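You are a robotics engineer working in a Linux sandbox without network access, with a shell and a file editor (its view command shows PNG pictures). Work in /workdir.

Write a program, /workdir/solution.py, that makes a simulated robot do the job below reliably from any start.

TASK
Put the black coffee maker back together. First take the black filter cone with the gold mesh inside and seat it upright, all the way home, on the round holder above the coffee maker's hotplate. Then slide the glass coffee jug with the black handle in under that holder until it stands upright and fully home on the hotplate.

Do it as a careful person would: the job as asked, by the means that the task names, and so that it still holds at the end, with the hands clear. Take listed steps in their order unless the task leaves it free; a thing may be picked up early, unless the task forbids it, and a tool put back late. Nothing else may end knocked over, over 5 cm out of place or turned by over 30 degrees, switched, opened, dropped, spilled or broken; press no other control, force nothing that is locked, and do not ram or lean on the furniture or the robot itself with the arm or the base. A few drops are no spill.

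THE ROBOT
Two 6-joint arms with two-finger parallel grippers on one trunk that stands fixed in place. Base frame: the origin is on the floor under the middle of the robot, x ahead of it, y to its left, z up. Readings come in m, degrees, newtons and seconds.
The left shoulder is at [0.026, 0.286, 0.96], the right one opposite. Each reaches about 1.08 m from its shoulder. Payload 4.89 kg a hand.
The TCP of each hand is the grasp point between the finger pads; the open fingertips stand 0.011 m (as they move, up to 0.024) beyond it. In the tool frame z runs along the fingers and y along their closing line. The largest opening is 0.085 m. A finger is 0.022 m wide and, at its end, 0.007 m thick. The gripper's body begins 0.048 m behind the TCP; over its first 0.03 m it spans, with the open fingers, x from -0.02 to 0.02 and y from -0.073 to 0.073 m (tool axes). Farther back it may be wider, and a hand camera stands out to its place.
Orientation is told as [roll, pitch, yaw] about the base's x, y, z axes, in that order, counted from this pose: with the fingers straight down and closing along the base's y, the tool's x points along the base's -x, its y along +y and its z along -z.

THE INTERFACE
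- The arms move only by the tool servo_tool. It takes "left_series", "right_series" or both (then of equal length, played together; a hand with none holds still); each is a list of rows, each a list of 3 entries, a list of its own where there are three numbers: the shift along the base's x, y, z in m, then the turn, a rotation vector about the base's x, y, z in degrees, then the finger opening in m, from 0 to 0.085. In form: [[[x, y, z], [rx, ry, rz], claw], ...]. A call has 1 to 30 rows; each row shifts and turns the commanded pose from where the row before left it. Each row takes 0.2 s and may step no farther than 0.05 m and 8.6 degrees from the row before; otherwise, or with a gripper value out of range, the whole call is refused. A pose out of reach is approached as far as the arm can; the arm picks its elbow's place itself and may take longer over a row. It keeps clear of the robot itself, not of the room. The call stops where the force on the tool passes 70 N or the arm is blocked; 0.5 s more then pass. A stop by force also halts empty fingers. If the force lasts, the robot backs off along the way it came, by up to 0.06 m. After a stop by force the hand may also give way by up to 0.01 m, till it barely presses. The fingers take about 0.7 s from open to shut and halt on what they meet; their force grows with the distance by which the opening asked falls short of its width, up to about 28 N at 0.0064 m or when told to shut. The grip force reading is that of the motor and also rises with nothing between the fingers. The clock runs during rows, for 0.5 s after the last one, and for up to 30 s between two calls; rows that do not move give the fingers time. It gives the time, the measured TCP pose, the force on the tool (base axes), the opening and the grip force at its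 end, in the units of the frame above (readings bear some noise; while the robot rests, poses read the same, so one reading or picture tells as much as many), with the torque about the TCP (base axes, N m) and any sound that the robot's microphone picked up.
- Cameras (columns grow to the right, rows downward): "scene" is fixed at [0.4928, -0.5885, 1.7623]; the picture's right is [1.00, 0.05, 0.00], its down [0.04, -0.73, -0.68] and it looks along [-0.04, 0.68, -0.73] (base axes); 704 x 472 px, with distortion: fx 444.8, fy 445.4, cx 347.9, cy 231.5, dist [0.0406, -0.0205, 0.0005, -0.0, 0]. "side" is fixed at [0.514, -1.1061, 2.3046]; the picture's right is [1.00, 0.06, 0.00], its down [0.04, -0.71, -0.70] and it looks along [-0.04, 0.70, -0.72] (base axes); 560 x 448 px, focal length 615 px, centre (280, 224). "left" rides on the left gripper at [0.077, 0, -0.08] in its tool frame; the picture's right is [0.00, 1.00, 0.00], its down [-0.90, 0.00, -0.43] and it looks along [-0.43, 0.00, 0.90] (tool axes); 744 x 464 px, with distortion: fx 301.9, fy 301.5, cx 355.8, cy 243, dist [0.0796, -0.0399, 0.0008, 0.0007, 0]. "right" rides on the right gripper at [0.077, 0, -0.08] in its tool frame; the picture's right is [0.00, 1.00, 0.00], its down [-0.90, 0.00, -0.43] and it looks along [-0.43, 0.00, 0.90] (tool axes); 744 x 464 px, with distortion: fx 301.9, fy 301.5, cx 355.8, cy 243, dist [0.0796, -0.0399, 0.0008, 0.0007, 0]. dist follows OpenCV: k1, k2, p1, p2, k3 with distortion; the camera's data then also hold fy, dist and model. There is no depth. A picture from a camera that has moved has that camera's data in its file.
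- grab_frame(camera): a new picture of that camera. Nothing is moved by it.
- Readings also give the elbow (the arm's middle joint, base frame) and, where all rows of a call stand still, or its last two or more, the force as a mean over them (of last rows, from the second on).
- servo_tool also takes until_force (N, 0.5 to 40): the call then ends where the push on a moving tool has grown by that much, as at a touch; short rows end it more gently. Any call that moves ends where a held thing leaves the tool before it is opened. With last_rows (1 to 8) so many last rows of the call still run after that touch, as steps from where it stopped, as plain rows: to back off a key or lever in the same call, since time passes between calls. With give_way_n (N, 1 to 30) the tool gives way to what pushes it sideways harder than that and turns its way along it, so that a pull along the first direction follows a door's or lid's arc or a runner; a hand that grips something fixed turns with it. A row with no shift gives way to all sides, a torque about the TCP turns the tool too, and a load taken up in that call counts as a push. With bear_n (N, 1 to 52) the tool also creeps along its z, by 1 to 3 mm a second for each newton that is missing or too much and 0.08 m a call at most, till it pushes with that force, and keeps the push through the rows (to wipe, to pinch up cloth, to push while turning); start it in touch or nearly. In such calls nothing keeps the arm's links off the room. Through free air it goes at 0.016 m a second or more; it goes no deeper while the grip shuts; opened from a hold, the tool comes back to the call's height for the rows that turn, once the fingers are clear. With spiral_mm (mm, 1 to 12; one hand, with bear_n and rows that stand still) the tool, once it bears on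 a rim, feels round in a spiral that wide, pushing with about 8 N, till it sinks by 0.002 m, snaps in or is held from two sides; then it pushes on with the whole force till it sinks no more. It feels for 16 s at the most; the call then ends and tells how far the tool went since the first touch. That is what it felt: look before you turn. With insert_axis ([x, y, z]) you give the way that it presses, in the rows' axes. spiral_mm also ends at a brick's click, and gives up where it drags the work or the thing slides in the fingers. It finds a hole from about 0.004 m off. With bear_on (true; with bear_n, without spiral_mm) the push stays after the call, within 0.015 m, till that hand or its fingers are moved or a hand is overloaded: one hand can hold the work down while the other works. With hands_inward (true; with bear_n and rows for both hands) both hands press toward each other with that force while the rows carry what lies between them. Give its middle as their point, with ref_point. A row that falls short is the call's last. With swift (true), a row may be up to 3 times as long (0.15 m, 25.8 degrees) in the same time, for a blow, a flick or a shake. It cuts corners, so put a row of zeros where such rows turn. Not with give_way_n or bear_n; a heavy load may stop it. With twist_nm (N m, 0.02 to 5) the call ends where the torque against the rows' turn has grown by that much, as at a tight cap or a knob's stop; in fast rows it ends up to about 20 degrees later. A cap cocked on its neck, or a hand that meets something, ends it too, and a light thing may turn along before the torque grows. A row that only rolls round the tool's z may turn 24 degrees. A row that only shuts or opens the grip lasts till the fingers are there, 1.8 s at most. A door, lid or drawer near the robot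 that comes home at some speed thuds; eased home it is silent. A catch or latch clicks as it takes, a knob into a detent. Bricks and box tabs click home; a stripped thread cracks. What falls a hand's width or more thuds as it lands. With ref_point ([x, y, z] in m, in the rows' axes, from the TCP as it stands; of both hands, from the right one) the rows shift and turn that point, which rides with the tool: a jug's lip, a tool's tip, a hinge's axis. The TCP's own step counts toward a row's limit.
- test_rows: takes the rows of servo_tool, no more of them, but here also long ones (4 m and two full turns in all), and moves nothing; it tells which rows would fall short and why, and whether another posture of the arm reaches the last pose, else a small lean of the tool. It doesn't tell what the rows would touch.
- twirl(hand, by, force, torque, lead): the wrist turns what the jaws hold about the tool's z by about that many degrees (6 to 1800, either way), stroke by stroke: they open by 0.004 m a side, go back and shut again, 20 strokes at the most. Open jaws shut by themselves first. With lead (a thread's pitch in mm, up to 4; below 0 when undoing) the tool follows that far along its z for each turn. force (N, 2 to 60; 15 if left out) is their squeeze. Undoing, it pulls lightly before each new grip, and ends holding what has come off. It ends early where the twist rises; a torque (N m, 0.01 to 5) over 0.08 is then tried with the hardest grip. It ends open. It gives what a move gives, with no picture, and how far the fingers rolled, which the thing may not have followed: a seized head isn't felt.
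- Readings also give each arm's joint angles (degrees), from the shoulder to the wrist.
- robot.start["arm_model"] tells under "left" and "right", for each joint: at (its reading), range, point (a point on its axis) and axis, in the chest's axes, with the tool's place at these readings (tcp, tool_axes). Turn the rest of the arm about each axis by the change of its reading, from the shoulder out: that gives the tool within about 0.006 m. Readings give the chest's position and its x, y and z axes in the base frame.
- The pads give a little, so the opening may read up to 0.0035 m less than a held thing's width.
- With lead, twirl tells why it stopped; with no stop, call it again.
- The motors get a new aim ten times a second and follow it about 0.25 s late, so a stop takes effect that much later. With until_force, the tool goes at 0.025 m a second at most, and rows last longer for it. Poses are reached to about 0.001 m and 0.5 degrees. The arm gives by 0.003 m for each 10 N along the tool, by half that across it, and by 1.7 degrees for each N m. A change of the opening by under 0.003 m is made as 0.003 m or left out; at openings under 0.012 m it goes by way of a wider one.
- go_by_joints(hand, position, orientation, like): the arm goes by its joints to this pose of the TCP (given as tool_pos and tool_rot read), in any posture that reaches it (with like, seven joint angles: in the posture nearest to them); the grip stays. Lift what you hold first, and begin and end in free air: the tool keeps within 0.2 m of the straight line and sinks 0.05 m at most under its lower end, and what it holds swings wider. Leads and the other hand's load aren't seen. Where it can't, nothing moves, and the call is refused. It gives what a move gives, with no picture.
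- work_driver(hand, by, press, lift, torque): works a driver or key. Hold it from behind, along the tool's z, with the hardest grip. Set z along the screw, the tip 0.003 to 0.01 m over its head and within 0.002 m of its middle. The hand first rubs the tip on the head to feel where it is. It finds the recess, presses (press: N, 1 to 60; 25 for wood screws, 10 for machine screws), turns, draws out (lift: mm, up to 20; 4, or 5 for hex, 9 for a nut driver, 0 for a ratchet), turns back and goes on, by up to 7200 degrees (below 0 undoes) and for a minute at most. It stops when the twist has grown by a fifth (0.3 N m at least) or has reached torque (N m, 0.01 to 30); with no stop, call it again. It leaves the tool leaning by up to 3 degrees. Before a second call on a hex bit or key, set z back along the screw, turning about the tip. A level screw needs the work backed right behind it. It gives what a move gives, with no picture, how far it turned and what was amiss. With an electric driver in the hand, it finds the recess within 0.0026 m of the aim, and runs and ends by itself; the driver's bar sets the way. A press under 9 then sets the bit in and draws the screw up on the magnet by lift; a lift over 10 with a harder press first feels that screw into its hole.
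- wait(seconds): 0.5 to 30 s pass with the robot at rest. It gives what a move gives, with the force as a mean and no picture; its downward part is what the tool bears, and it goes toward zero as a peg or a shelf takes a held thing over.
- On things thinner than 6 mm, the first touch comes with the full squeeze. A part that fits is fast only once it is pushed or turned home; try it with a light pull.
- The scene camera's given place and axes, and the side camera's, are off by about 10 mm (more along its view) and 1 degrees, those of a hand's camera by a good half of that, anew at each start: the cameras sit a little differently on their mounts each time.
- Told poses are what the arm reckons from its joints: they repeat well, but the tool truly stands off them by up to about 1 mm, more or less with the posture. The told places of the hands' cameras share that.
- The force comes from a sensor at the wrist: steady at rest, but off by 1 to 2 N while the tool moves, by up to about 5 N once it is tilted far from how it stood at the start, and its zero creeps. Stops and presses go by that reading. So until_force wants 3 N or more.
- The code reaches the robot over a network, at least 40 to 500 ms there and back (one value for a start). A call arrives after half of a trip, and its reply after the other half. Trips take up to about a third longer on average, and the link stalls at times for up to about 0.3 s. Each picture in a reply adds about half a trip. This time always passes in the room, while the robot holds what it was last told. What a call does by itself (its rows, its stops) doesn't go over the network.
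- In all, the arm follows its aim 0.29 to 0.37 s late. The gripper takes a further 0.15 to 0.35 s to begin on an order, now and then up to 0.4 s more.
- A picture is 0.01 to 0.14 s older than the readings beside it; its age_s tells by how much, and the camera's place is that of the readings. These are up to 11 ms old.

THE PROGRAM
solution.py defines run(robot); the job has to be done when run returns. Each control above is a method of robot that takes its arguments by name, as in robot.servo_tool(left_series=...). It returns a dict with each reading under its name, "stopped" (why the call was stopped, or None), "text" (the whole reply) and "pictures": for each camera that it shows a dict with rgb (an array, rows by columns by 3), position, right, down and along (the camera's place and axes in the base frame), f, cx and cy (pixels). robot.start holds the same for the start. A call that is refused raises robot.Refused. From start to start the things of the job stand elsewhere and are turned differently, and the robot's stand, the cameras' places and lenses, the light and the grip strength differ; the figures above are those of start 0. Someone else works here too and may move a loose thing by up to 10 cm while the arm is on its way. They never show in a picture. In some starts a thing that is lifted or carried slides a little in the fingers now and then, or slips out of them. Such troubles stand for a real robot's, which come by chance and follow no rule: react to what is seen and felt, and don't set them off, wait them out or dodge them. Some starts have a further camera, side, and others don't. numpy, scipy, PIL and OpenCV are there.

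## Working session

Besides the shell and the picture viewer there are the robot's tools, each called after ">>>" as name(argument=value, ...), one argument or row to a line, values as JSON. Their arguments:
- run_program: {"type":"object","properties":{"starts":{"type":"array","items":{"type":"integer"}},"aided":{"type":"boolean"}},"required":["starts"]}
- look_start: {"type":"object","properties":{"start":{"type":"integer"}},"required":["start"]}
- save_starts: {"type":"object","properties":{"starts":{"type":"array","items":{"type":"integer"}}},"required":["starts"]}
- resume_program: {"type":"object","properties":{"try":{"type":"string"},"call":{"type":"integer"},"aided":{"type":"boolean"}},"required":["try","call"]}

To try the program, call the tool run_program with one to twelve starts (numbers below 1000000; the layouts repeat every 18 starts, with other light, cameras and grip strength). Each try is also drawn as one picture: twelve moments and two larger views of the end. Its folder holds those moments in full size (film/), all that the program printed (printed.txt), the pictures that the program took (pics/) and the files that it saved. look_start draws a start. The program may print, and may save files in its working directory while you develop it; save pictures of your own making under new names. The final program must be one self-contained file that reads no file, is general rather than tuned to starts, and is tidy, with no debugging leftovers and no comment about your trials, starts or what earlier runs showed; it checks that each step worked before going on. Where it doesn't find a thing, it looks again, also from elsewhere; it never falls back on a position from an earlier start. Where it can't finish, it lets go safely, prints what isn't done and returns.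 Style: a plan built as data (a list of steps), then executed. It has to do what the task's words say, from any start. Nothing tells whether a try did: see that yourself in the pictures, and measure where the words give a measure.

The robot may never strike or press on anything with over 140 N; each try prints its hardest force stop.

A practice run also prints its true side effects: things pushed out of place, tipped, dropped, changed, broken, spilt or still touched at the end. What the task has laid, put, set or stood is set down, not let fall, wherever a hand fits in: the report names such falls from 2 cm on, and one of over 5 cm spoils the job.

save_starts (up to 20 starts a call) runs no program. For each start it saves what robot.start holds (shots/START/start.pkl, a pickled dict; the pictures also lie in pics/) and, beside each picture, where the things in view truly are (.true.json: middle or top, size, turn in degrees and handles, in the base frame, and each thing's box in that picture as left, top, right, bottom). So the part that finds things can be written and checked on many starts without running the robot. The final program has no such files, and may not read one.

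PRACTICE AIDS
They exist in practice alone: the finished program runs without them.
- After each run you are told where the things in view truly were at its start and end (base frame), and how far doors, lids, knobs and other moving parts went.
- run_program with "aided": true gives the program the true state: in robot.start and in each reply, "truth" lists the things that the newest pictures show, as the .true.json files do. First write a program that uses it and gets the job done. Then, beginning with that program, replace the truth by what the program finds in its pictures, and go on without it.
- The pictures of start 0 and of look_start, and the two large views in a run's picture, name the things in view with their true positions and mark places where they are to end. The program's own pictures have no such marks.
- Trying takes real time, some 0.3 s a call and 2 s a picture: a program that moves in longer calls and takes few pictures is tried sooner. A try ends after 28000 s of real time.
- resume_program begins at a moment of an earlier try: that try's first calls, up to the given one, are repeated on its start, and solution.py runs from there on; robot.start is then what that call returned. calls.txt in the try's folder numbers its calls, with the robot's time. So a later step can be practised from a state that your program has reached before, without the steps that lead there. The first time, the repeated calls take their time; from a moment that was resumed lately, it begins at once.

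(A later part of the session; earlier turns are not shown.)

View /workdir/dev/m47.png

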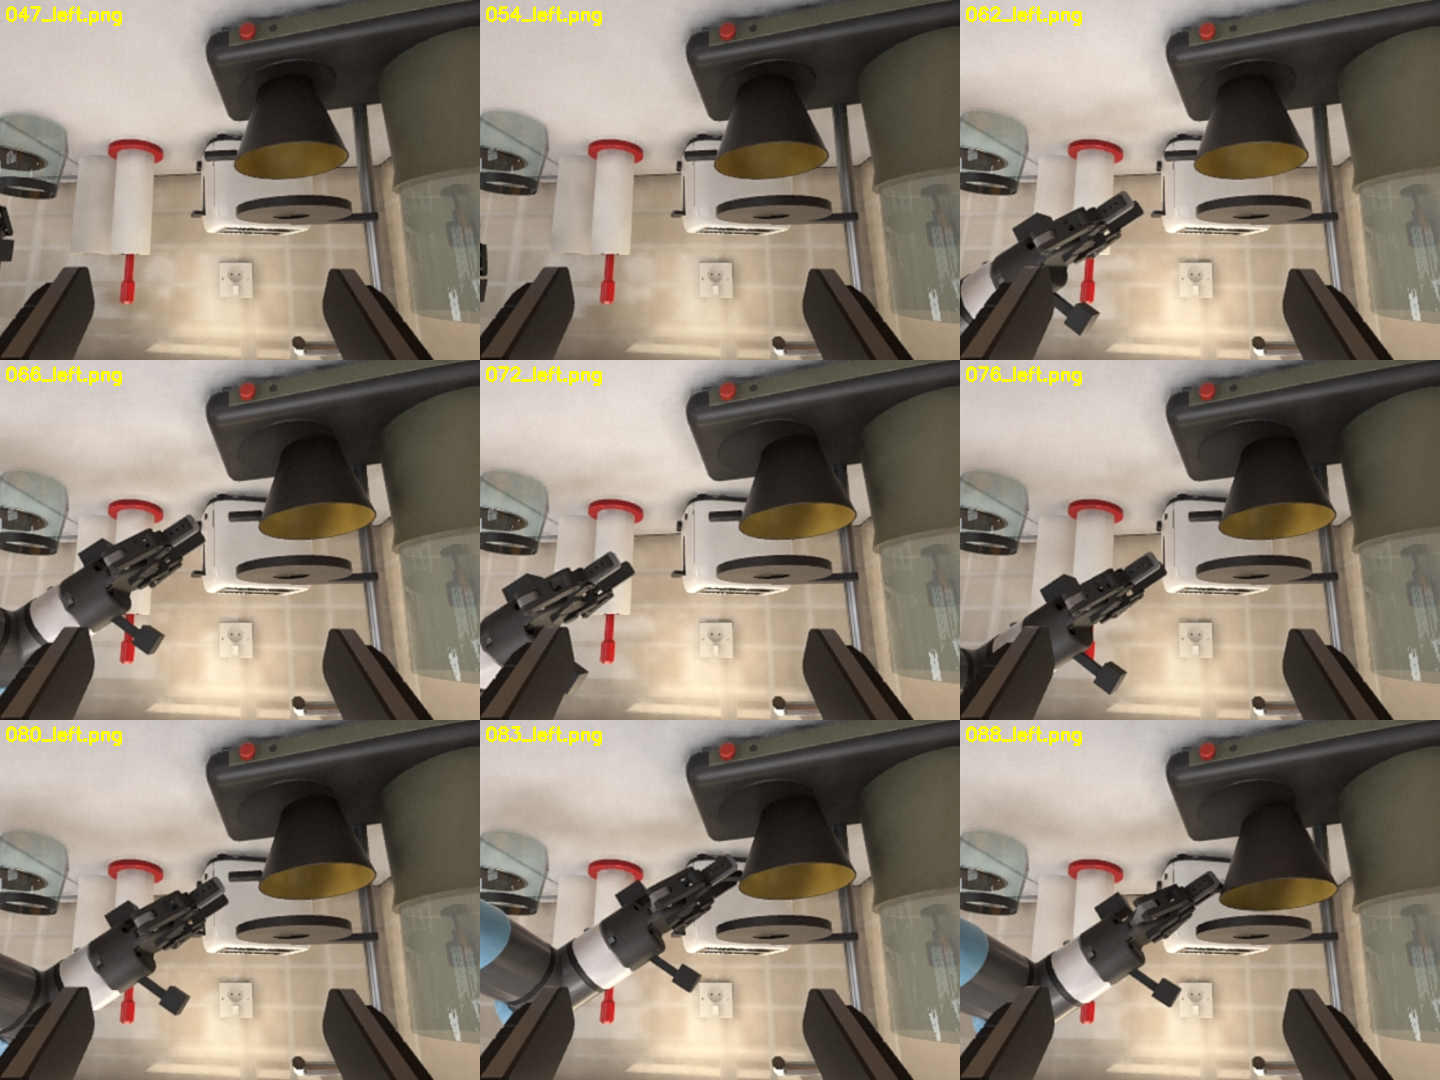

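>>> run_program(
  starts=[50,51,52,53,54,55,56,57,58,59,60,61],
)

```text
start 50: the program ran to its end; ended at 220 s after 129 calls; force stops 0; side effects: none; picture: runs/023_start50/film.png
truly, at the start (base frame, m): permanent mesh coffee filter middle [0.548, 0.202, 0.988], turned -90.0 degrees; coffee maker filter seat top [0.548, 0.22, 1.098], turned -84.0 degrees; coffee jug middle [0.518, -0.081, 0.962], turned 79.0 degrees; coffee maker hotplate top [0.548, 0.22, 0.94], turned -84.0 degrees; coffee maker water tank middle [0.531, 0.38, 1.133], turned -84.0 degrees; hood light button middle [0.566, -0.34, 1.476], slid to -0.0 (shut 0.0, open 0.003); coffee maker middle [0.54, 0.295, 1.077], turned -84.0 degrees
truly, at the end (base frame, m): permanent mesh coffee filter middle [0.546, 0.203, 1.146], turned -94.0 degrees; coffee maker filter seat top [0.548, 0.22, 1.098], turned -84.0 degrees; coffee jug middle [0.547, 0.197, 1.002], turned -93.0 degrees; coffee maker hotplate top [0.548, 0.22, 0.94], turned -84.0 degrees; coffee maker switch middle [0.468, 0.177, 0.921], slid to -0.0 (shut 0.0, open 0.003); kitchen roll middle [0.8, -0.075, 1.021], turned -90.0 degrees; coffee maker water tank middle [0.531, 0.38, 1.133], turned -84.0 degrees; kitchen roll holder middle [0.8, -0.075, 1.062], turned -90.0 degrees; toaster cancel button middle [0.768, 0.086, 0.936], slid to -0.0 (shut 0.0, open 0.002); coffee maker middle [0.54, 0.295, 1.077], turned -84.0 degrees; toaster lever middle [0.824, 0.153, 1.023], slid to -0.0 (shut 0.0, open 0.072); toaster browning dial middle [0.823, 0.062, 0.936], turned to 100.0 degrees (shut 0.0, open 250.0); kitchen roll middle [0.87, -0.19, 1.012], turned -90.0 degrees; cutlery drawer middle [0.606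, -0.11, 0.777], slid to 0.0 (shut 0.0, open 0.408); toaster middle [0.834, 0.181, 0.99], turned -20.0 degrees; hood light button middle [0.566, -0.34, 1.476], slid to -0.0 (shut 0.0, open 0.003)
truly, parts that move: hood light button slides from 0 (shut) to 3 (open) mm: -0 at the start, -0 to -0 on the way, -0 at the end; coffee maker switch slides from 0 (shut) to 3 (open) mm: -0 at the start, -0 to -0 on the way, -0 at the end; toaster cancel button slides from 0 (shut) to 2 (open) mm: -0 at the start, -0 to -0 on the way, -0 at the end; toaster lever slides from 0 (shut) to 72 (open) mm: -0 at the start, -0 to -0 on the way, -0 at the end; toaster browning dial turns from 0 (shut) to 250 (open) degrees: 100 at the start, 100 to 100 on the way, 100 at the end; cutlery drawer slides from 0 (shut) to 408 (open) mm: 0 at the start, 0 to 0 on the way, 0 at the end; utensil drawer slides from 0 (shut) to 408 (open) mm: 0 at the start, 0 to 0 on the way, 0 at the end; oven temperature knob turns from 0 (shut) to 250 (open) degrees: 0 at the start, 0 to 0 on the way, 0 at the end
Done: the filter is seated on its holder and the jug stands home on the hotplate.

start 51: the program ran to its end; ended at 211 s after 126 calls; force stops 0; side effects: none; picture: runs/023_start51/film.png
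truly, at the start (base frame, m): permanent mesh coffee filter middle [0.598, 0.152, 0.988], turned -90.0 degrees; coffee maker filter seat top [0.598, 0.17, 1.098], turned -84.0 degrees; coffee jug middle [0.635, -0.222, 0.962], turned -169.0 degrees; coffee maker water tank middle [0.581, 0.329, 1.133], turned -84.0 degrees; microwave timer dial middle [0.683, -0.154, 1.529], turned to 0.0 degrees (shut 0.0, open 300.0); hood light button middle [0.616, -0.39, 1.476], slid to -0.0 (shut 0.0, open 0.003); coffee maker switch middle [0.518, 0.127, 0.921], slid to -0.0 (shut 0.0, open 0.003); coffee maker middle [0.59, 0.245, 1.077], turned -84.0 degrees; microwave power dial middle [0.683, -0.154, 1.634], turned to 180.0 degrees (shut 0.0, open 180.0)
truly, at the end (base frame, m): permanent mesh coffee filter middle [0.597, 0.153, 1.146], turned -93.0 degrees; coffee maker filter seat top [0.598, 0.17, 1.098], turned -84.0 degrees; coffee jug middle [0.597, 0.147, 1.002], turned -93.0 degrees; coffee maker hotplate top [0.598, 0.17, 0.94], turned -84.0 degrees; coffee maker switch middle [0.518, 0.127, 0.921], slid to -0.0 (shut 0.0, open 0.003); kitchen roll middle [0.85, -0.125, 1.021], turned -90.0 degrees; coffee maker water tank middle [0.581, 0.329, 1.133], turned -84.0 degrees; kitchen roll holder middle [0.85, -0.125, 1.062], turned -90.0 degrees; toaster cancel button middle [0.818, 0.036, 0.936], slid to -0.0 (shut 0.0, open 0.002); coffee maker middle [0.59, 0.245, 1.077], turned -84.0 degrees; toaster lever middle [0.874, 0.103, 1.023], slid to -0.0 (shut 0.0, open 0.072); microwave timer dial middle [0.683, -0.154, 1.529], turned to 0.0 degrees (shut 0.0, open 300.0); toaster browning dial middle [0.873, 0.012, 0.936], turned to 100.0 degrees (shut 0.0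, open 250.0); kitchen roll middle [0.92, -0.24, 1.012], turned -90.0 degrees; cutlery drawer middle [0.656, -0.16, 0.777], slid to 0.0 (shut 0.0, open 0.408); toaster middle [0.884, 0.131, 0.99], turned -20.0 degrees
truly, parts that move: microwave timer dial turns from 0 (shut) to 300 (open) degrees: 0 at the start, 0 to 0 on the way, 0 at the end; hood light button slides from 0 (shut) to 3 (open) mm: -0 at the start, -0 to -0 on the way, -0 at the end; coffee maker switch slides from 0 (shut) to 3 (open) mm: -0 at the start, -0 to -0 on the way, -0 at the end; microwave power dial turns from 0 (shut) to 180 (open) degrees: 180 at the start, 180 to 180 on the way, 180 at the end; toaster lever slides from 0 (shut) to 72 (open) mm: -0 at the start, -0 to -0 on the way, -0 at the end; toaster browning dial turns from 0 (shut) to 250 (open) degrees: 100 at the start, 100 to 100 on the way, 100 at the end; cutlery drawer slides from 0 (shut) to 408 (open) mm: 0 at the start, 0 to 0 on the way, 0 at the end; toaster cancel button slides from 0 (shut) to 2 (open) mm: -0 at the start, -0 to -0 on the way, -0 at the end
Done: the filter is seated on its holder and the jug stands home on the hotplate.

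start 52: the program ran to its end; ended at 233 s after 140 calls; force stops 0; side effects: none; picture: runs/023_start52/film.png
truly, at the start (base frame, m): permanent mesh coffee filter middle [0.648, 0.152, 0.988], turned -90.0 degrees; coffee maker filter seat top [0.648, 0.17, 1.098], turned -84.0 degrees; coffee jug middle [0.579, -0.067, 0.962], turned 49.0 degrees; coffee maker water tank middle [0.631, 0.329, 1.133], turned -84.0 degrees; coffee maker middle [0.64, 0.245, 1.077], turned -84.0 degrees; coffee maker switch middle [0.568, 0.127, 0.921], slid to -0.0 (shut 0.0, open 0.003); microwave timer dial middle [0.733, -0.154, 1.529], turned to 0.0 degrees (shut 0.0, open 300.0)
truly, at the end (base frame, m): permanent mesh coffee filter middle [0.646, 0.152, 1.146], turned -94.0 degrees; coffee maker filter seat top [0.648, 0.17, 1.098], turned -84.0 degrees; coffee jug middle [0.647, 0.147, 1.002], turned -93.0 degrees; coffee maker hotplate top [0.648, 0.17, 0.94], turned -84.0 degrees; coffee maker switch middle [0.568, 0.127, 0.921], slid to -0.0 (shut 0.0, open 0.003); kitchen roll middle [0.9, -0.125, 1.021], turned -90.0 degrees; coffee maker water tank middle [0.631, 0.329, 1.133], turned -84.0 degrees; kitchen roll holder middle [0.9, -0.125, 1.062], turned -90.0 degrees; toaster cancel button middle [0.868, 0.036, 0.936], slid to -0.0 (shut 0.0, open 0.002); coffee maker middle [0.64, 0.245, 1.077], turned -84.0 degrees; toaster lever middle [0.924, 0.102, 1.023], slid to -0.0 (shut 0.0, open 0.072); microwave timer dial middle [0.733, -0.154, 1.529], turned to 0.0 degrees (shut 0.0, open 300.0); toaster browning dial middle [0.923, 0.012, 0.936], turned to 100.0 degrees (shut 0.0, open 250.0); kitchen roll middle [0.97, -0.24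, 1.012], turned -90.0 degrees; cutlery drawer middle [0.706, -0.16, 0.777], slid to 0.0 (shut 0.0, open 0.408); toaster middle [0.934, 0.131, 0.99], turned -20.0 degrees
truly, parts that move: coffee maker switch slides from 0 (shut) to 3 (open) mm: -0 at the start, -0 to -0 on the way, -0 at the end; microwave timer dial turns from 0 (shut) to 300 (open) degrees: 0 at the start, 0 to 0 on the way, 0 at the end; toaster cancel button slides from 0 (shut) to 2 (open) mm: -0 at the start, -0 to -0 on the way, -0 at the end; toaster lever slides from 0 (shut) to 72 (open) mm: -0 at the start, -0 to -0 on the way, -0 at the end; toaster browning dial turns from 0 (shut) to 250 (open) degrees: 100 at the start, 100 to 100 on the way, 100 at the end; cutlery drawer slides from 0 (shut) to 408 (open) mm: 0 at the start, 0 to 0 on the way, 0 at the end; utensil drawer slides from 0 (shut) to 408 (open) mm: 0 at the start, 0 to 0 on the way, 0 at the end; oven temperature knob turns from 0 (shut) to 250 (open) degrees: 0 at the start, 0 to 0 on the way, 0 at the end
Trouble: the jug is no longer where it was seen
Done: the filter is seated on its holder and the jug stands home on the hotplate.

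start 53: the program ran to its end; ended at 228 s after 133 calls; force stops 0; side effects: none; picture: runs/023_start53/film.png
truly, at the start (base frame, m): permanent mesh coffee filter middle [0.598, 0.152, 0.988], turned -90.0 degrees; coffee maker filter seat top [0.598, 0.17, 1.098], turned -84.0 degrees; coffee jug middle [0.514, -0.166, 0.962], turned -122.0 degrees; coffee maker water tank middle [0.581, 0.329, 1.133], turned -84.0 degrees; microwave timer dial middle [0.683, -0.154, 1.529], turned to 0.0 degrees (shut 0.0, open 300.0); coffee maker switch middle [0.518, 0.127, 0.921], slid to -0.0 (shut 0.0, open 0.003); coffee maker middle [0.59, 0.245, 1.077], turned -84.0 degrees; hood light button middle [0.616, -0.39, 1.476], slid to -0.0 (shut 0.0, open 0.003)
truly, at the end (base frame, m): permanent mesh coffee filter middle [0.597, 0.153, 1.146], turned -94.0 degrees; coffee maker filter seat top [0.598, 0.17, 1.098], turned -84.0 degrees; coffee jug middle [0.597, 0.146, 1.002], turned -93.0 degrees; coffee maker hotplate top [0.598, 0.17, 0.94], turned -84.0 degrees; coffee maker switch middle [0.518, 0.127, 0.921], slid to -0.0 (shut 0.0, open 0.003); kitchen roll middle [0.85, -0.125, 1.021], turned -90.0 degrees; coffee maker water tank middle [0.581, 0.329, 1.133], turned -84.0 degrees; kitchen roll holder middle [0.85, -0.125, 1.062], turned -90.0 degrees; toaster cancel button middle [0.818, 0.036, 0.936], slid to -0.0 (shut 0.0, open 0.002); coffee maker middle [0.59, 0.245, 1.077], turned -84.0 degrees; toaster lever middle [0.874, 0.103, 1.023], slid to -0.0 (shut 0.0, open 0.072); microwave timer dial middle [0.683, -0.154, 1.529], turned to 0.0 degrees (shut 0.0, open 300.0); toaster browning dial middle [0.873, 0.012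, 0.936], turned to 100.0 degrees (shut 0.0, open 250.0); kitchen roll middle [0.92, -0.24, 1.012], turned -90.0 degrees; cutlery drawer middle [0.656, -0.16, 0.777], slid to 0.0 (shut 0.0, open 0.408); toaster middle [0.884, 0.131, 0.99], turned -20.0 degrees
truly, parts that move: microwave timer dial turns from 0 (shut) to 300 (open) degrees: 0 at the start, 0 to 0 on the way, 0 at the end; coffee maker switch slides from 0 (shut) to 3 (open) mm: -0 at the start, -0 to -0 on the way, -0 at the end; hood light button slides from 0 (shut) to 3 (open) mm: -0 at the start, -0 to -0 on the way, -0 at the end; toaster lever slides from 0 (shut) to 72 (open) mm: -0 at the start, -0 to -0 on the way, -0 at the end; toaster browning dial turns from 0 (shut) to 250 (open) degrees: 100 at the start, 100 to 100 on the way, 100 at the end; cutlery drawer slides from 0 (shut) to 408 (open) mm: 0 at the start, 0 to 0 on the way, 0 at the end; toaster cancel button slides from 0 (shut) to 2 (open) mm: -0 at the start, -0 to -0 on the way, -0 at the end; oven temperature knob turns from 0 (shut) to 250 (open) degrees: 0 at the start, 0 to 0 on the way, 0 at the end
Trouble: the jug is no longer where it was seen
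Done: the filter is seated on its holder and the jug stands home on the hotplate.

start 54: the program ran to its end; ended at 215 s after 135 calls; force stops 0; side effects: none; picture: runs/023_start54/film.png
truly, at the start (base frame, m): permanent mesh coffee filter middle [0.548, 0.152, 0.988], turned -90.0 degrees; coffee maker filter seat top [0.548, 0.17, 1.098], turned -84.0 degrees; coffee jug middle [0.567, -0.215, 0.962], turned 104.0 degrees; coffee maker hotplate top [0.548, 0.17, 0.94], turned -84.0 degrees; coffee maker water tank middle [0.531, 0.329, 1.133], turned -84.0 degrees; microwave timer dial middle [0.633, -0.154, 1.529], turned to 0.0 degrees (shut 0.0, open 300.0); hood light button middle [0.566, -0.39, 1.476], slid to -0.0 (shut 0.0, open 0.003); microwave power dial middle [0.633, -0.154, 1.634], turned to 180.0 degrees (shut 0.0, open 180.0); microwave door middle [0.661, 0.081, 1.576], turned to 0.0 degrees (shut 0.0, open 100.0); coffee maker middle [0.54, 0.245, 1.077], turned -84.0 degrees; coffee maker switch middle [0.468, 0.127, 0.921], slid to -0.0 (shut 0.0, open 0.003)
truly, at the end (base frame, m): permanent mesh coffee filter middle [0.547, 0.153, 1.146], turned -93.0 degrees; coffee maker filter seat top [0.548, 0.17, 1.098], turned -84.0 degrees; coffee jug middle [0.547, 0.147, 1.002], turned -93.0 degrees; coffee maker hotplate top [0.548, 0.17, 0.94], turned -84.0 degrees; coffee maker switch middle [0.468, 0.127, 0.921], slid to -0.0 (shut 0.0, open 0.003); kitchen roll middle [0.8, -0.125, 1.021], turned -90.0 degrees; coffee maker water tank middle [0.531, 0.329, 1.133], turned -84.0 degrees; kitchen roll holder middle [0.8, -0.125, 1.062], turned -90.0 degrees; toaster cancel button middle [0.768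, 0.036, 0.936], slid to -0.0 (shut 0.0, open 0.002); coffee maker middle [0.54, 0.245, 1.077], turned -84.0 degrees; toaster lever middle [0.824, 0.103, 1.023], slid to -0.0 (shut 0.0, open 0.072); microwave timer dial middle [0.633, -0.154, 1.529], turned to 0.0 degrees (shut 0.0, open 300.0); toaster browning dial middle [0.823, 0.012, 0.936], turned to 100.0 degrees (shut 0.0, open 250.0); kitchen roll middle [0.87, -0.24, 1.012], turned -90.0 degrees; cutlery drawer middle [0.606, -0.16, 0.777], slid to 0.0 (shut 0.0, open 0.408); toaster middle [0.834, 0.131, 0.99], turned -20.0 degrees
truly, parts that move: microwave timer dial turns from 0 (shut) to 300 (open) degrees: 0 at the start, 0 to 0 on the way, 0 at the end; hood light button slides from 0 (shut) to 3 (open) mm: -0 at the start, -0 to -0 on the way, -0 at the end; microwave power dial turns from 0 (shut) to 180 (open) degrees: 180 at the start, 180 to 180 on the way, 180 at the end; microwave door turns from 0 (shut) to 100 (open) degrees: 0 at the start, 0 to 0 on the way, 0 at the end; coffee maker switch slides from 0 (shut) to 3 (open) mm: -0 at the start, -0 to -0 on the way, -0 at the end; toaster lever slides from 0 (shut) to 72 (open) mm: -0 at the start, -0 to -0 on the way, -0 at the end; toaster browning dial turns from 0 (shut) to 250 (open) degrees: 100 at the start, 100 to 100 on the way, 100 at the end; cutlery drawer slides from 0 (shut) to 408 (open) mm: 0 at the start, 0 to 0 on the way, 0 at the end
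Trouble: the jug has slid in the fingers
Done: the filter is seated on its holder and the jug stands home on the hotplate.

start 55: the program ran to its end; ended at 265 s after 161 calls; force stops 0; side effects: none; picture: runs/023_start55/film.png
truly, at the start (base frame, m): permanent mesh coffee filter middle [0.598, 0.152, 0.988], turned -90.0 degrees; coffee maker filter seat top [0.598, 0.17, 1.098], turned -84.0 degrees; coffee jug middle [0.605, -0.039, 0.962], turned 89.0 degrees; coffee maker water tank middle [0.581, 0.329, 1.133], turned -84.0 degrees; coffee maker middle [0.59, 0.245, 1.077], turned -84.0 degrees; microwave timer dial middle [0.683, -0.154, 1.529], turned to 0.0 degrees (shut 0.0, open 300.0); coffee maker switch middle [0.518, 0.127, 0.921], slid to -0.0 (shut 0.0, open 0.003); coffee maker plug middle [0.76, 0.438, 1.1], turned 0.0 degrees
truly, at the end (base frame, m): permanent mesh coffee filter middle [0.597, 0.153, 1.146], turned -93.0 degrees; coffee maker filter seat top [0.598, 0.17, 1.098], turned -84.0 degrees; coffee jug middle [0.596, 0.146, 1.002], turned -94.0 degrees; coffee maker hotplate top [0.598, 0.17, 0.94], turned -84.0 degrees; coffee maker switch middle [0.518, 0.127, 0.921], slid to -0.0 (shut 0.0, open 0.003); kitchen roll middle [0.85, -0.125, 1.021], turned -90.0 degrees; coffee maker water tank middle [0.581, 0.329, 1.133], turned -84.0 degrees; kitchen roll holder middle [0.85, -0.125, 1.062], turned -90.0 degrees; toaster cancel button middle [0.818, 0.036, 0.936], slid to -0.0 (shut 0.0, open 0.002); coffee maker middle [0.59, 0.245, 1.077], turned -84.0 degrees; toaster lever middle [0.874, 0.103, 1.023], slid to -0.0 (shut 0.0, open 0.072); microwave timer dial middle [0.683, -0.154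, 1.529], turned to 0.0 degrees (shut 0.0, open 300.0); toaster browning dial middle [0.873, 0.012, 0.936], turned to 100.0 degrees (shut 0.0, open 250.0); kitchen roll middle [0.92, -0.24, 1.012], turned -90.0 degrees; cutlery drawer middle [0.656, -0.16, 0.777], slid to 0.0 (shut 0.0, open 0.408); toaster middle [0.884, 0.131, 0.99], turned -20.0 degrees
truly, parts that move: microwave timer dial turns from 0 (shut) to 300 (open) degrees: 0 at the start, 0 to 0 on the way, 0 at the end; coffee maker switch slides from 0 (shut) to 3 (open) mm: -0 at the start, -0 to -0 on the way, -0 at the end; hood light button slides from 0 (shut) to 3 (open) mm: -0 at the start, -0 to -0 on the way, -0 at the end; toaster cancel button slides from 0 (shut) to 2 (open) mm: -0 at the start, -0 to -0 on the way, -0 at the end; toaster lever slides from 0 (shut) to 72 (open) mm: -0 at the start, -0 to -0 on the way, -0 at the end; toaster browning dial turns from 0 (shut) to 250 (open) degrees: 100 at the start, 100 to 100 on the way, 100 at the end; cutlery drawer slides from 0 (shut) to 408 (open) mm: 0 at the start, 0 to 0 on the way, 0 at the end; socket switch turns from -7 (shut) to 7 (open) degrees: -7 at the start, -7 to -7 on the way, -7 at the end
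Trouble: the jug has slid in the fingers
Done: the filter is seated on its holder and the jug stands home on the hotplate.

start 56: the program ran to its end; ended at 284 s after 187 calls; force stops 0; side effects: none; picture: runs/023_start56/film.png
truly, at the start (base frame, m): permanent mesh coffee filter middle [0.548, 0.202, 0.988], turned -90.0 degrees; coffee maker filter seat top [0.548, 0.22, 1.098], turned -84.0 degrees; coffee jug middle [0.632, -0.094, 0.962], turned 99.0 degrees; coffee maker hotplate top [0.548, 0.22, 0.94], turned -84.0 degrees; coffee maker water tank middle [0.531, 0.379, 1.133], turned -84.0 degrees; microwave timer dial middle [0.633, -0.104, 1.529], turned to 0.0 degrees (shut 0.0, open 300.0); hood light button middle [0.566, -0.34, 1.476], slid to -0.0 (shut 0.0, open 0.003); microwave door middle [0.661, 0.131, 1.576], turned to 0.0 degrees (shut 0.0, open 100.0); coffee maker switch middle [0.468, 0.177, 0.921], slid to -0.0 (shut 0.0, open 0.003); coffee maker middle [0.54, 0.295, 1.077], turned -84.0 degrees
truly, at the end (base frame, m): permanent mesh coffee filter middle [0.547, 0.202, 1.146], turned -94.0 degrees; coffee maker filter seat top [0.548, 0.22, 1.098], turned -84.0 degrees; coffee jug middle [0.547, 0.196, 1.002], turned -93.0 degrees; coffee maker hotplate top [0.548, 0.22, 0.94], turned -84.0 degrees; coffee maker switch middle [0.468, 0.177, 0.921], slid to -0.0 (shut 0.0, open 0.003); kitchen roll middle [0.8, -0.075, 1.021], turned -90.0 degrees; coffee maker water tank middle [0.531, 0.379, 1.133], turned -84.0 degrees; kitchen roll holder middle [0.8, -0.075, 1.062], turned -90.0 degrees; toaster cancel button middle [0.768, 0.086, 0.936], slid to -0.0 (shut 0.0, open 0.002); coffee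 maker middle [0.54, 0.295, 1.077], turned -84.0 degrees; toaster lever middle [0.824, 0.153, 1.023], slid to -0.0 (shut 0.0, open 0.072); microwave timer dial middle [0.633, -0.104, 1.529], turned to 0.0 degrees (shut 0.0, open 300.0); toaster browning dial middle [0.823, 0.062, 0.936], turned to 100.0 degrees (shut 0.0, open 250.0); kitchen roll middle [0.87, -0.19, 1.012], turned -90.0 degrees; cutlery drawer middle [0.606, -0.11, 0.777], slid to 0.0 (shut 0.0, open 0.408); toaster middle [0.834, 0.181, 0.99], turned -20.0 degrees
truly, parts that move: microwave timer dial turns from 0 (shut) to 300 (open) degrees: 0 at the start, 0 to 0 on the way, 0 at the end; hood light button slides from 0 (shut) to 3 (open) mm: -0 at the start, -0 to -0 on the way, -0 at the end; microwave door turns from 0 (shut) to 100 (open) degrees: 0 at the start, 0 to 0 on the way, 0 at the end; coffee maker switch slides from 0 (shut) to 3 (open) mm: -0 at the start, -0 to -0 on the way, -0 at the end; toaster cancel button slides from 0 (shut) to 2 (open) mm: -0 at the start, -0 to -0 on the way, -0 at the end; toaster lever slides from 0 (shut) to 72 (open) mm: -0 at the start, -0 to -0 on the way, -0 at the end; toaster browning dial turns from 0 (shut) to 250 (open) degrees: 100 at the start, 100 to 100 on the way, 100 at the end; cutlery drawer slides from 0 (shut) to 408 (open) mm: 0 at the start, 0 to 0 on the way, 0 at the end
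Trouble: the jug has slid in the fingers
Trouble: the jug has slid in the fingers
Trouble: the jug has slid in the fingers
Done: the filter is seated on its holder and the jug stands home on the hotplate.

start 57: the program ran to its end; ended at 222 s after 126 calls; force stops 0; side effects: none; picture: runs/023_start57/film.png
truly, at the start (base frame, m): permanent mesh coffee filter middle [0.598, 0.152, 0.988], turned -90.0 degrees; coffee maker filter seat top [0.598, 0.17, 1.098], turned -84.0 degrees; coffee jug middle [0.631, -0.167, 0.962], turned 94.0 degrees; coffee maker water tank middle [0.581, 0.329, 1.133], turned -84.0 degrees; microwave timer dial middle [0.683, -0.154, 1.529], turned to 0.0 degrees (shut 0.0, open 300.0); coffee maker switch middle [0.518, 0.127, 0.921], slid to -0.0 (shut 0.0, open 0.003); hood light button middle [0.616, -0.39, 1.476], slid to -0.0 (shut 0.0, open 0.003); coffee maker middle [0.59, 0.245, 1.077], turned -84.0 degrees
truly, at the end (base frame, m): permanent mesh coffee filter middle [0.597, 0.152, 1.146], turned -93.0 degrees; coffee maker filter seat top [0.598, 0.17, 1.098], turned -84.0 degrees; coffee jug middle [0.597, 0.146, 1.002], turned -93.0 degrees; coffee maker hotplate top [0.598, 0.17, 0.94], turned -84.0 degrees; coffee maker switch middle [0.518, 0.127, 0.921], slid to -0.0 (shut 0.0, open 0.003); kitchen roll middle [0.85, -0.125, 1.021], turned -90.0 degrees; coffee maker water tank middle [0.581, 0.329, 1.133], turned -84.0 degrees; kitchen roll holder middle [0.85, -0.125, 1.062], turned -90.0 degrees; toaster cancel button middle [0.818, 0.036, 0.936], slid to -0.0 (shut 0.0, open 0.002); coffee maker middle [0.59, 0.245, 1.077], turned -84.0 degrees; toaster lever middle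 [0.874, 0.103, 1.023], slid to -0.0 (shut 0.0, open 0.072); microwave timer dial middle [0.683, -0.154, 1.529], turned to 0.0 degrees (shut 0.0, open 300.0); toaster browning dial middle [0.873, 0.012, 0.936], turned to 100.0 degrees (shut 0.0, open 250.0); kitchen roll middle [0.92, -0.24, 1.012], turned -90.0 degrees; cutlery drawer middle [0.656, -0.16, 0.777], slid to 0.0 (shut 0.0, open 0.408); toaster middle [0.884, 0.131, 0.99], turned -20.0 degrees
truly, parts that move: microwave timer dial turns from 0 (shut) to 300 (open) degrees: 0 at the start, 0 to 0 on the way, 0 at the end; coffee maker switch slides from 0 (shut) to 3 (open) mm: -0 at the start, -0 to -0 on the way, -0 at the end; hood light button slides from 0 (shut) to 3 (open) mm: -0 at the start, -0 to -0 on the way, -0 at the end; toaster lever slides from 0 (shut) to 72 (open) mm: -0 at the start, -0 to -0 on the way, -0 at the end; toaster browning dial turns from 0 (shut) to 250 (open) degrees: 100 at the start, 100 to 100 on the way, 100 at the end; cutlery drawer slides from 0 (shut) to 408 (open) mm: 0 at the start, 0 to 0 on the way, 0 at the end; toaster cancel button slides from 0 (shut) to 2 (open) mm: -0 at the start, -0 to -0 on the way, -0 at the end; utensil drawer slides from 0 (shut) to 408 (open) mm: 0 at the start, 0 to 0 on the way, 0 at the end
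Done: the filter is seated on its holder and the jug stands home on the hotplate.

start 58: the program ran to its end; ended at 247 s after 129 calls; force stops 0; side effects: none; picture: runs/023_start58/film.png
truly, at the start (base frame, m): permanent mesh coffee filter middle [0.648, 0.102, 0.988], turned -90.0 degrees; coffee maker filter seat top [0.648, 0.12, 1.098], turned -84.0 degrees; coffee jug middle [0.656, -0.102, 0.962], turned -75.0 degrees; coffee maker water tank middle [0.631, 0.279, 1.133], turned -84.0 degrees; microwave timer dial middle [0.733, -0.204, 1.529], turned to 0.0 degrees (shut 0.0, open 300.0); coffee maker switch middle [0.568, 0.077, 0.921], slid to -0.0 (shut 0.0, open 0.003); coffee maker middle [0.64, 0.195, 1.077], turned -84.0 degrees
truly, at the end (base frame, m): permanent mesh coffee filter middle [0.646, 0.103, 1.146], turned -94.0 degrees; coffee maker filter seat top [0.648, 0.12, 1.098], turned -84.0 degrees; coffee jug middle [0.647, 0.096, 1.002], turned -93.0 degrees; coffee maker hotplate top [0.648, 0.12, 0.94], turned -84.0 degrees; coffee maker switch middle [0.568, 0.077, 0.921], slid to -0.0 (shut 0.0, open 0.003); kitchen roll middle [0.9, -0.175, 1.021], turned -90.0 degrees; coffee maker water tank middle [0.631, 0.279, 1.133], turned -84.0 degrees; kitchen roll holder middle [0.9, -0.175, 1.062], turned -90.0 degrees; toaster cancel button middle [0.868, -0.014, 0.936], slid to -0.0 (shut 0.0, open 0.002); coffee maker middle [0.64, 0.195, 1.077], turned -84.0 degrees; toaster lever middle [0.924, 0.052, 1.023], slid to -0.0 (shut 0.0, open 0.072); microwave timer dial middle [0.733, -0.204, 1.529], turned to 0.0 degrees (shut 0.0, open 300.0); toaster browning dial middle [0.923, -0.038, 0.936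], turned to 100.0 degrees (shut 0.0, open 250.0); kitchen roll middle [0.97, -0.29, 1.012], turned -90.0 degrees; cutlery drawer middle [0.706, -0.21, 0.777], slid to 0.0 (shut 0.0, open 0.408); toaster middle [0.934, 0.081, 0.99], turned -20.0 degrees
truly, parts that move: microwave timer dial turns from 0 (shut) to 300 (open) degrees: 0 at the start, 0 to 0 on the way, 0 at the end; coffee maker switch slides from 0 (shut) to 3 (open) mm: -0 at the start, -0 to -0 on the way, -0 at the end; hood light button slides from 0 (shut) to 3 (open) mm: -0 at the start, -0 to -0 on the way, -0 at the end; toaster cancel button slides from 0 (shut) to 2 (open) mm: -0 at the start, -0 to -0 on the way, -0 at the end; toaster lever slides from 0 (shut) to 72 (open) mm: -0 at the start, -0 to -0 on the way, -0 at the end; toaster browning dial turns from 0 (shut) to 250 (open) degrees: 100 at the start, 100 to 100 on the way, 100 at the end; cutlery drawer slides from 0 (shut) to 408 (open) mm: 0 at the start, 0 to 0 on the way, 0 at the end; utensil drawer slides from 0 (shut) to 408 (open) mm: 0 at the start, 0 to 0 on the way, 0 at the end
Trouble: the jug has slid in the fingers
Done: the filter is seated on its holder and the jug stands home on the hotplate.

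start 59: the program ran to its end; ended at 249 s after 126 calls; force stops 0; side effects: none; picture: runs/023_start59/film.png
truly, at the start (base frame, m): permanent mesh coffee filter middle [0.598, 0.102, 0.988], turned -90.0 degrees; coffee maker filter seat top [0.598, 0.12, 1.098], turned -84.0 degrees; coffee jug middle [0.559, -0.203, 0.962], turned 114.0 degrees; coffee maker water tank middle [0.581, 0.28, 1.133], turned -84.0 degrees; microwave timer dial middle [0.683, -0.203, 1.529], turned to 0.0 degrees (shut 0.0, open 300.0); hood light button middle [0.616, -0.44, 1.476], slid to -0.0 (shut 0.0, open 0.003)
truly, at the end (base frame, m): permanent mesh coffee filter middle [0.597, 0.103, 1.146], turned -94.0 degrees; coffee maker filter seat top [0.598, 0.12, 1.098], turned -84.0 degrees; coffee jug middle [0.597, 0.097, 1.002], turned -93.0 degrees; coffee maker hotplate top [0.598, 0.12, 0.94], turned -84.0 degrees; coffee maker switch middle [0.518, 0.077, 0.921], slid to -0.0 (shut 0.0, open 0.003); kitchen roll middle [0.85, -0.175, 1.021], turned -90.0 degrees; coffee maker water tank middle [0.581, 0.28, 1.133], turned -84.0 degrees; kitchen roll holder middle [0.85, -0.175, 1.062], turned -90.0 degrees; toaster cancel button middle [0.818, -0.014, 0.936], slid to -0.0 (shut 0.0, open 0.002); coffee maker middle [0.59, 0.195, 1.077], turned -84.0 degrees; toaster lever middle [0.874, 0.053, 1.023], slid to -0.0 (shut 0.0, open 0.072); microwave timer dial middle [0.683, -0.203, 1.529], turned to 0.0 degrees (shut 0.0, open 300.0); toaster browning dial middle [0.873, -0.038, 0.936], turned to 100.0 degrees (shut 0.0, open 250.0); kitchen roll middle [0.92, -0.29, 1.012], turned -90.0 degrees; cutlery drawer middle [0.656, -0.21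, 0.777], slid to 0.0 (shut 0.0, open 0.408); toaster middle [0.884, 0.081, 0.99], turned -20.0 degrees
truly, parts that move: microwave timer dial turns from 0 (shut) to 300 (open) degrees: 0 at the start, 0 to 0 on the way, 0 at the end; hood light button slides from 0 (shut) to 3 (open) mm: -0 at the start, -0 to -0 on the way, -0 at the end; coffee maker switch slides from 0 (shut) to 3 (open) mm: -0 at the start, -0 to -0 on the way, -0 at the end; toaster cancel button slides from 0 (shut) to 2 (open) mm: -0 at the start, -0 to -0 on the way, -0 at the end; toaster lever slides from 0 (shut) to 72 (open) mm: -0 at the start, -0 to -0 on the way, -0 at the end; toaster browning dial turns from 0 (shut) to 250 (open) degrees: 100 at the start, 100 to 100 on the way, 100 at the end; cutlery drawer slides from 0 (shut) to 408 (open) mm: 0 at the start, 0 to 0 on the way, 0 at the end; oven temperature knob turns from 0 (shut) to 250 (open) degrees: 0 at the start, 0 to 0 on the way, 0 at the end
Done: the filter is seated on its holder and the jug stands home on the hotplate.

start 60: the program ran to its end; ended at 280 s after 126 calls; force stops 0; side effects: none; picture: runs/023_start60/film.png
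truly, at the start (base frame, m): permanent mesh coffee filter middle [0.548, 0.202, 0.988], turned -90.0 degrees; coffee maker filter seat top [0.548, 0.22, 1.098], turned -84.0 degrees; coffee jug middle [0.556, -0.014, 0.962], turned 84.0 degrees; coffee maker hotplate top [0.548, 0.22, 0.94], turned -84.0 degrees; coffee maker water tank middle [0.531, 0.379, 1.133], turned -84.0 degrees; microwave timer dial middle [0.633, -0.104, 1.529], turned to 0.0 degrees (shut 0.0, open 300.0); coffee maker middle [0.54, 0.295, 1.077], turned -84.0 degrees; coffee maker switch middle [0.468, 0.177, 0.921], slid to -0.0 (shut 0.0, open 0.003); hood light button middle [0.566, -0.34, 1.476], slid to -0.0 (shut 0.0, open 0.003); microwave door middle [0.661, 0.131, 1.576], turned to 0.0 degrees (shut 0.0, open 100.0); coffee maker plug middle [0.71, 0.488, 1.1], turned 0.0 degrees; microwave power dial middle [0.633, -0.104, 1.634], turned to 180.0 degrees (shut 0.0, open 180.0)
truly, at the end (base frame, m): permanent mesh coffee filter middle [0.546, 0.204, 1.146], turned -93.0 degrees; coffee maker filter seat top [0.548, 0.22, 1.098], turned -84.0 degrees; coffee jug middle [0.547, 0.196, 1.002], turned -93.0 degrees; coffee maker hotplate top [0.548, 0.22, 0.94], turned -84.0 degrees; coffee maker switch middle [0.468, 0.177, 0.921], slid to -0.0 (shut 0.0, open 0.003); kitchen roll middle [0.8, -0.075, 1.021], turned -90.0 degrees; coffee maker water tank middle [0.531, 0.379, 1.133], turned -84.0 degrees; kitchen roll holder middle [0.8, -0.075, 1.062], turned -90.0 degrees; toaster cancel button middle [0.768, 0.086, 0.936], slid to -0.0 (shut 0.0, open 0.002); coffee maker middle [0.54, 0.295, 1.077], turned -84.0 degrees; toaster lever middle [0.824, 0.153, 1.023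], slid to -0.0 (shut 0.0, open 0.072); microwave timer dial middle [0.633, -0.104, 1.529], turned to 0.0 degrees (shut 0.0, open 300.0); toaster browning dial middle [0.823, 0.062, 0.936], turned to 100.0 degrees (shut 0.0, open 250.0); kitchen roll middle [0.87, -0.19, 1.012], turned -90.0 degrees; cutlery drawer middle [0.606, -0.11, 0.777], slid to 0.0 (shut 0.0, open 0.408); toaster middle [0.834, 0.181, 0.99], turned -20.0 degrees
truly, parts that move: microwave timer dial turns from 0 (shut) to 300 (open) degrees: 0 at the start, 0 to 0 on the way, 0 at the end; coffee maker switch slides from 0 (shut) to 3 (open) mm: -0 at the start, -0 to -0 on the way, -0 at the end; hood light button slides from 0 (shut) to 3 (open) mm: -0 at the start, -0 to -0 on the way, -0 at the end; microwave door turns from 0 (shut) to 100 (open) degrees: 0 at the start, 0 to 0 on the way, 0 at the end; microwave power dial turns from 0 (shut) to 180 (open) degrees: 180 at the start, 180 to 180 on the way, 180 at the end; toaster lever slides from 0 (shut) to 72 (open) mm: -0 at the start, -0 to -0 on the way, -0 at the end; toaster browning dial turns from 0 (shut) to 250 (open) degrees: 100 at the start, 100 to 100 on the way, 100 at the end; cutlery drawer slides from 0 (shut) to 408 (open) mm: 0 at the start, 0 to 0 on the way, 0 at the end
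Done: the filter is seated on its holder and the jug stands home on the hotplate.

start 61: the program ran to its end; ended at 234 s after 149 calls; force stops 0; side effects: none; picture: runs/023_start61/film.png
truly, at the start (base frame, m): permanent mesh coffee filter middle [0.598, 0.152, 0.988], turned -90.0 degrees; coffee maker filter seat top [0.598, 0.17, 1.098], turned -84.0 degrees; coffee jug middle [0.684, -0.217, 0.962], turned -74.0 degrees; coffee maker hotplate top [0.598, 0.17, 0.94], turned -84.0 degrees; coffee maker water tank middle [0.581, 0.329, 1.133], turned -84.0 degrees; coffee maker middle [0.59, 0.245, 1.077], turned -84.0 degrees; microwave timer dial middle [0.683, -0.154, 1.529], turned to 0.0 degrees (shut 0.0, open 300.0); coffee maker switch middle [0.518, 0.127, 0.921], slid to -0.0 (shut 0.0, open 0.003); hood light button middle [0.616, -0.39, 1.476], slid to -0.0 (shut 0.0, open 0.003); microwave door middle [0.711, 0.081, 1.576], turned to 0.0 degrees (shut 0.0, open 100.0); coffee maker plug middle [0.76, 0.438, 1.1], turned 0.0 degrees
truly, at the end (base frame, m): permanent mesh coffee filter middle [0.596, 0.153, 1.146], turned -93.0 degrees; coffee maker filter seat top [0.598, 0.17, 1.098], turned -84.0 degrees; coffee jug middle [0.596, 0.146, 1.002], turned -93.0 degrees; coffee maker hotplate top [0.598, 0.17, 0.94], turned -84.0 degrees; coffee maker switch middle [0.518, 0.127, 0.921], slid to -0.0 (shut 0.0, open 0.003); kitchen roll middle [0.85, -0.125, 1.021], turned -90.0 degrees; coffee maker water tank middle [0.581, 0.329, 1.133], turned -84.0 degrees; kitchen roll holder middle [0.85, -0.125, 1.062], turned -90.0 degrees; toaster cancel button middle [0.818, 0.036, 0.936], slid to -0.0 (shut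 0.0, open 0.002); coffee maker middle [0.59, 0.245, 1.077], turned -84.0 degrees; toaster lever middle [0.874, 0.103, 1.023], slid to -0.0 (shut 0.0, open 0.072); microwave timer dial middle [0.683, -0.154, 1.529], turned to 0.0 degrees (shut 0.0, open 300.0); toaster browning dial middle [0.873, 0.012, 0.936], turned to 100.0 degrees (shut 0.0, open 250.0); kitchen roll middle [0.92, -0.24, 1.012], turned -90.0 degrees; cutlery drawer middle [0.656, -0.16, 0.777], slid to 0.0 (shut 0.0, open 0.408); toaster middle [0.884, 0.131, 0.99], turned -20.0 degrees
truly, parts that move: microwave timer dial turns from 0 (shut) to 300 (open) degrees: 0 at the start, 0 to 0 on the way, 0 at the end; coffee maker switch slides from 0 (shut) to 3 (open) mm: -0 at the start, -0 to -0 on the way, -0 at the end; hood light button slides from 0 (shut) to 3 (open) mm: -0 at the start, -0 to -0 on the way, -0 at the end; microwave door turns from 0 (shut) to 100 (open) degrees: 0 at the start, 0 to 0 on the way, 0 at the end; toaster cancel button slides from 0 (shut) to 2 (open) mm: -0 at the start, -0 to -0 on the way, -0 at the end; toaster lever slides from 0 (shut) to 72 (open) mm: -0 at the start, -0 to -0 on the way, -0 at the end; toaster browning dial turns from 0 (shut) to 250 (open) degrees: 100 at the start, 100 to 100 on the way, 100 at the end; cutlery drawer slides from 0 (shut) to 408 (open) mm: 0 at the start, 0 to 0 on the way, 0 at the end
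Trouble: the filter has slid in the fingers
Done: the filter is seated on its holder and the jug stands home on the hotplate.
```

View /workdir/runs/023_start56/film.png

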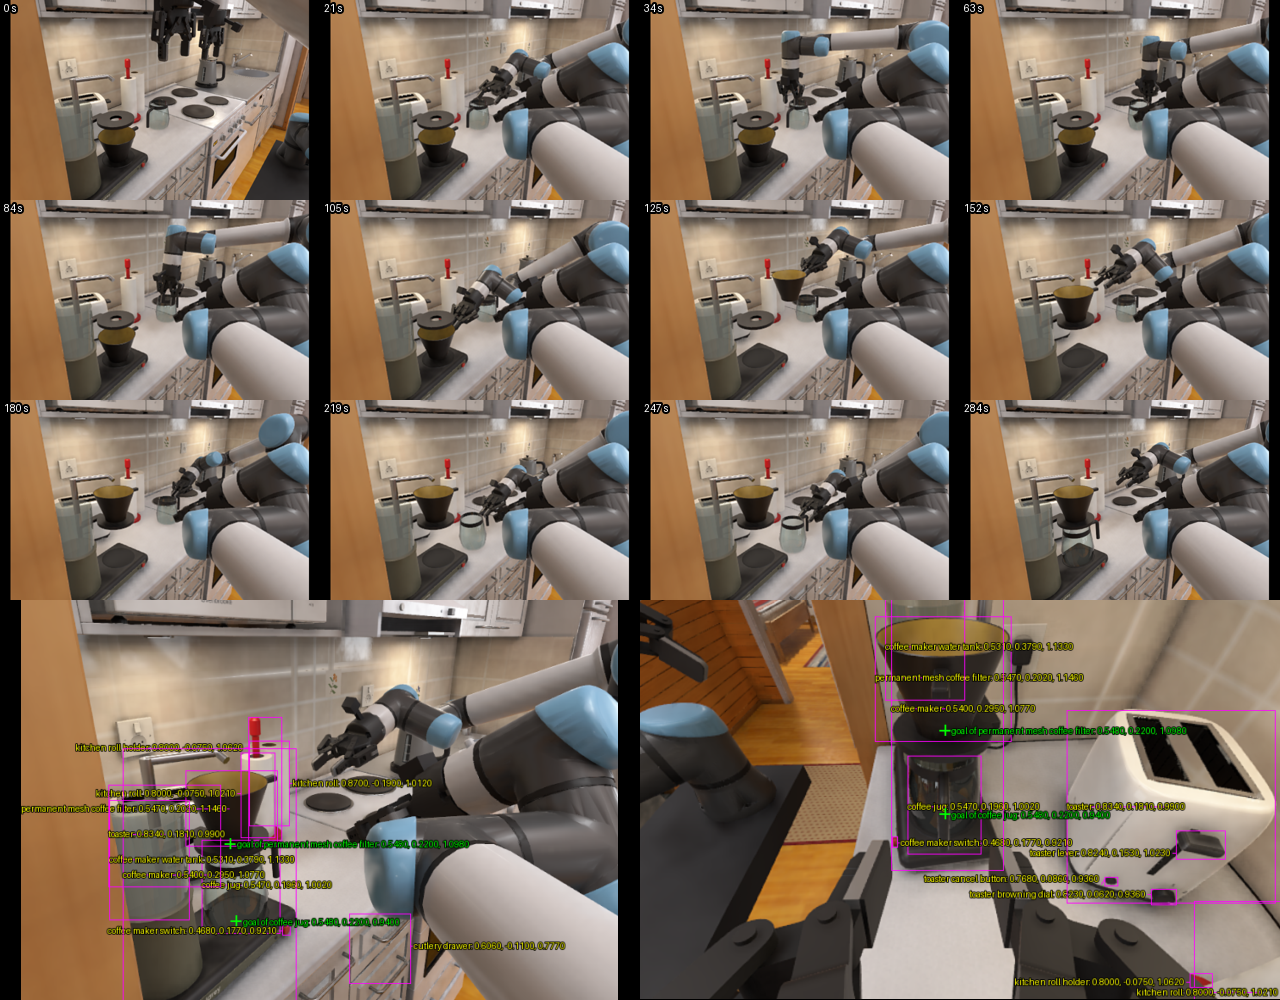

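```bash
cd /workdir; cmp solution.py runs/023_start61/solution.py && cmp solution.py runs/022_start38/solution.py && echo "file as tried"; for p in "has slid" "slipped out" "no longer"; do echo "$p: $(grep -l "$p" runs/02[23]_start*/printed.txt | sed 's/.*start//;s/\/.*//' | tr '\n' ' ')"; done; grep -h Trouble runs/02[23]_start*/printed.txt | sort | uniq -c; grep -l "^Done" runs/02[23]_start*/printed.txt | wc -l
```

```text
file as tried
has slid: 39 45 46 49 54 55 56 58 61 
slipped out: 49 
no longer: 42 47 48 52 53 
      5 Trouble: the filter has slid in the fingers
      1 Trouble: the filter is no longer where it was seen
      7 Trouble: the jug has slid in the fingers
      4 Trouble: the jug is no longer where it was seen
      2 Trouble: the jug slipped out of the fingers
24
```

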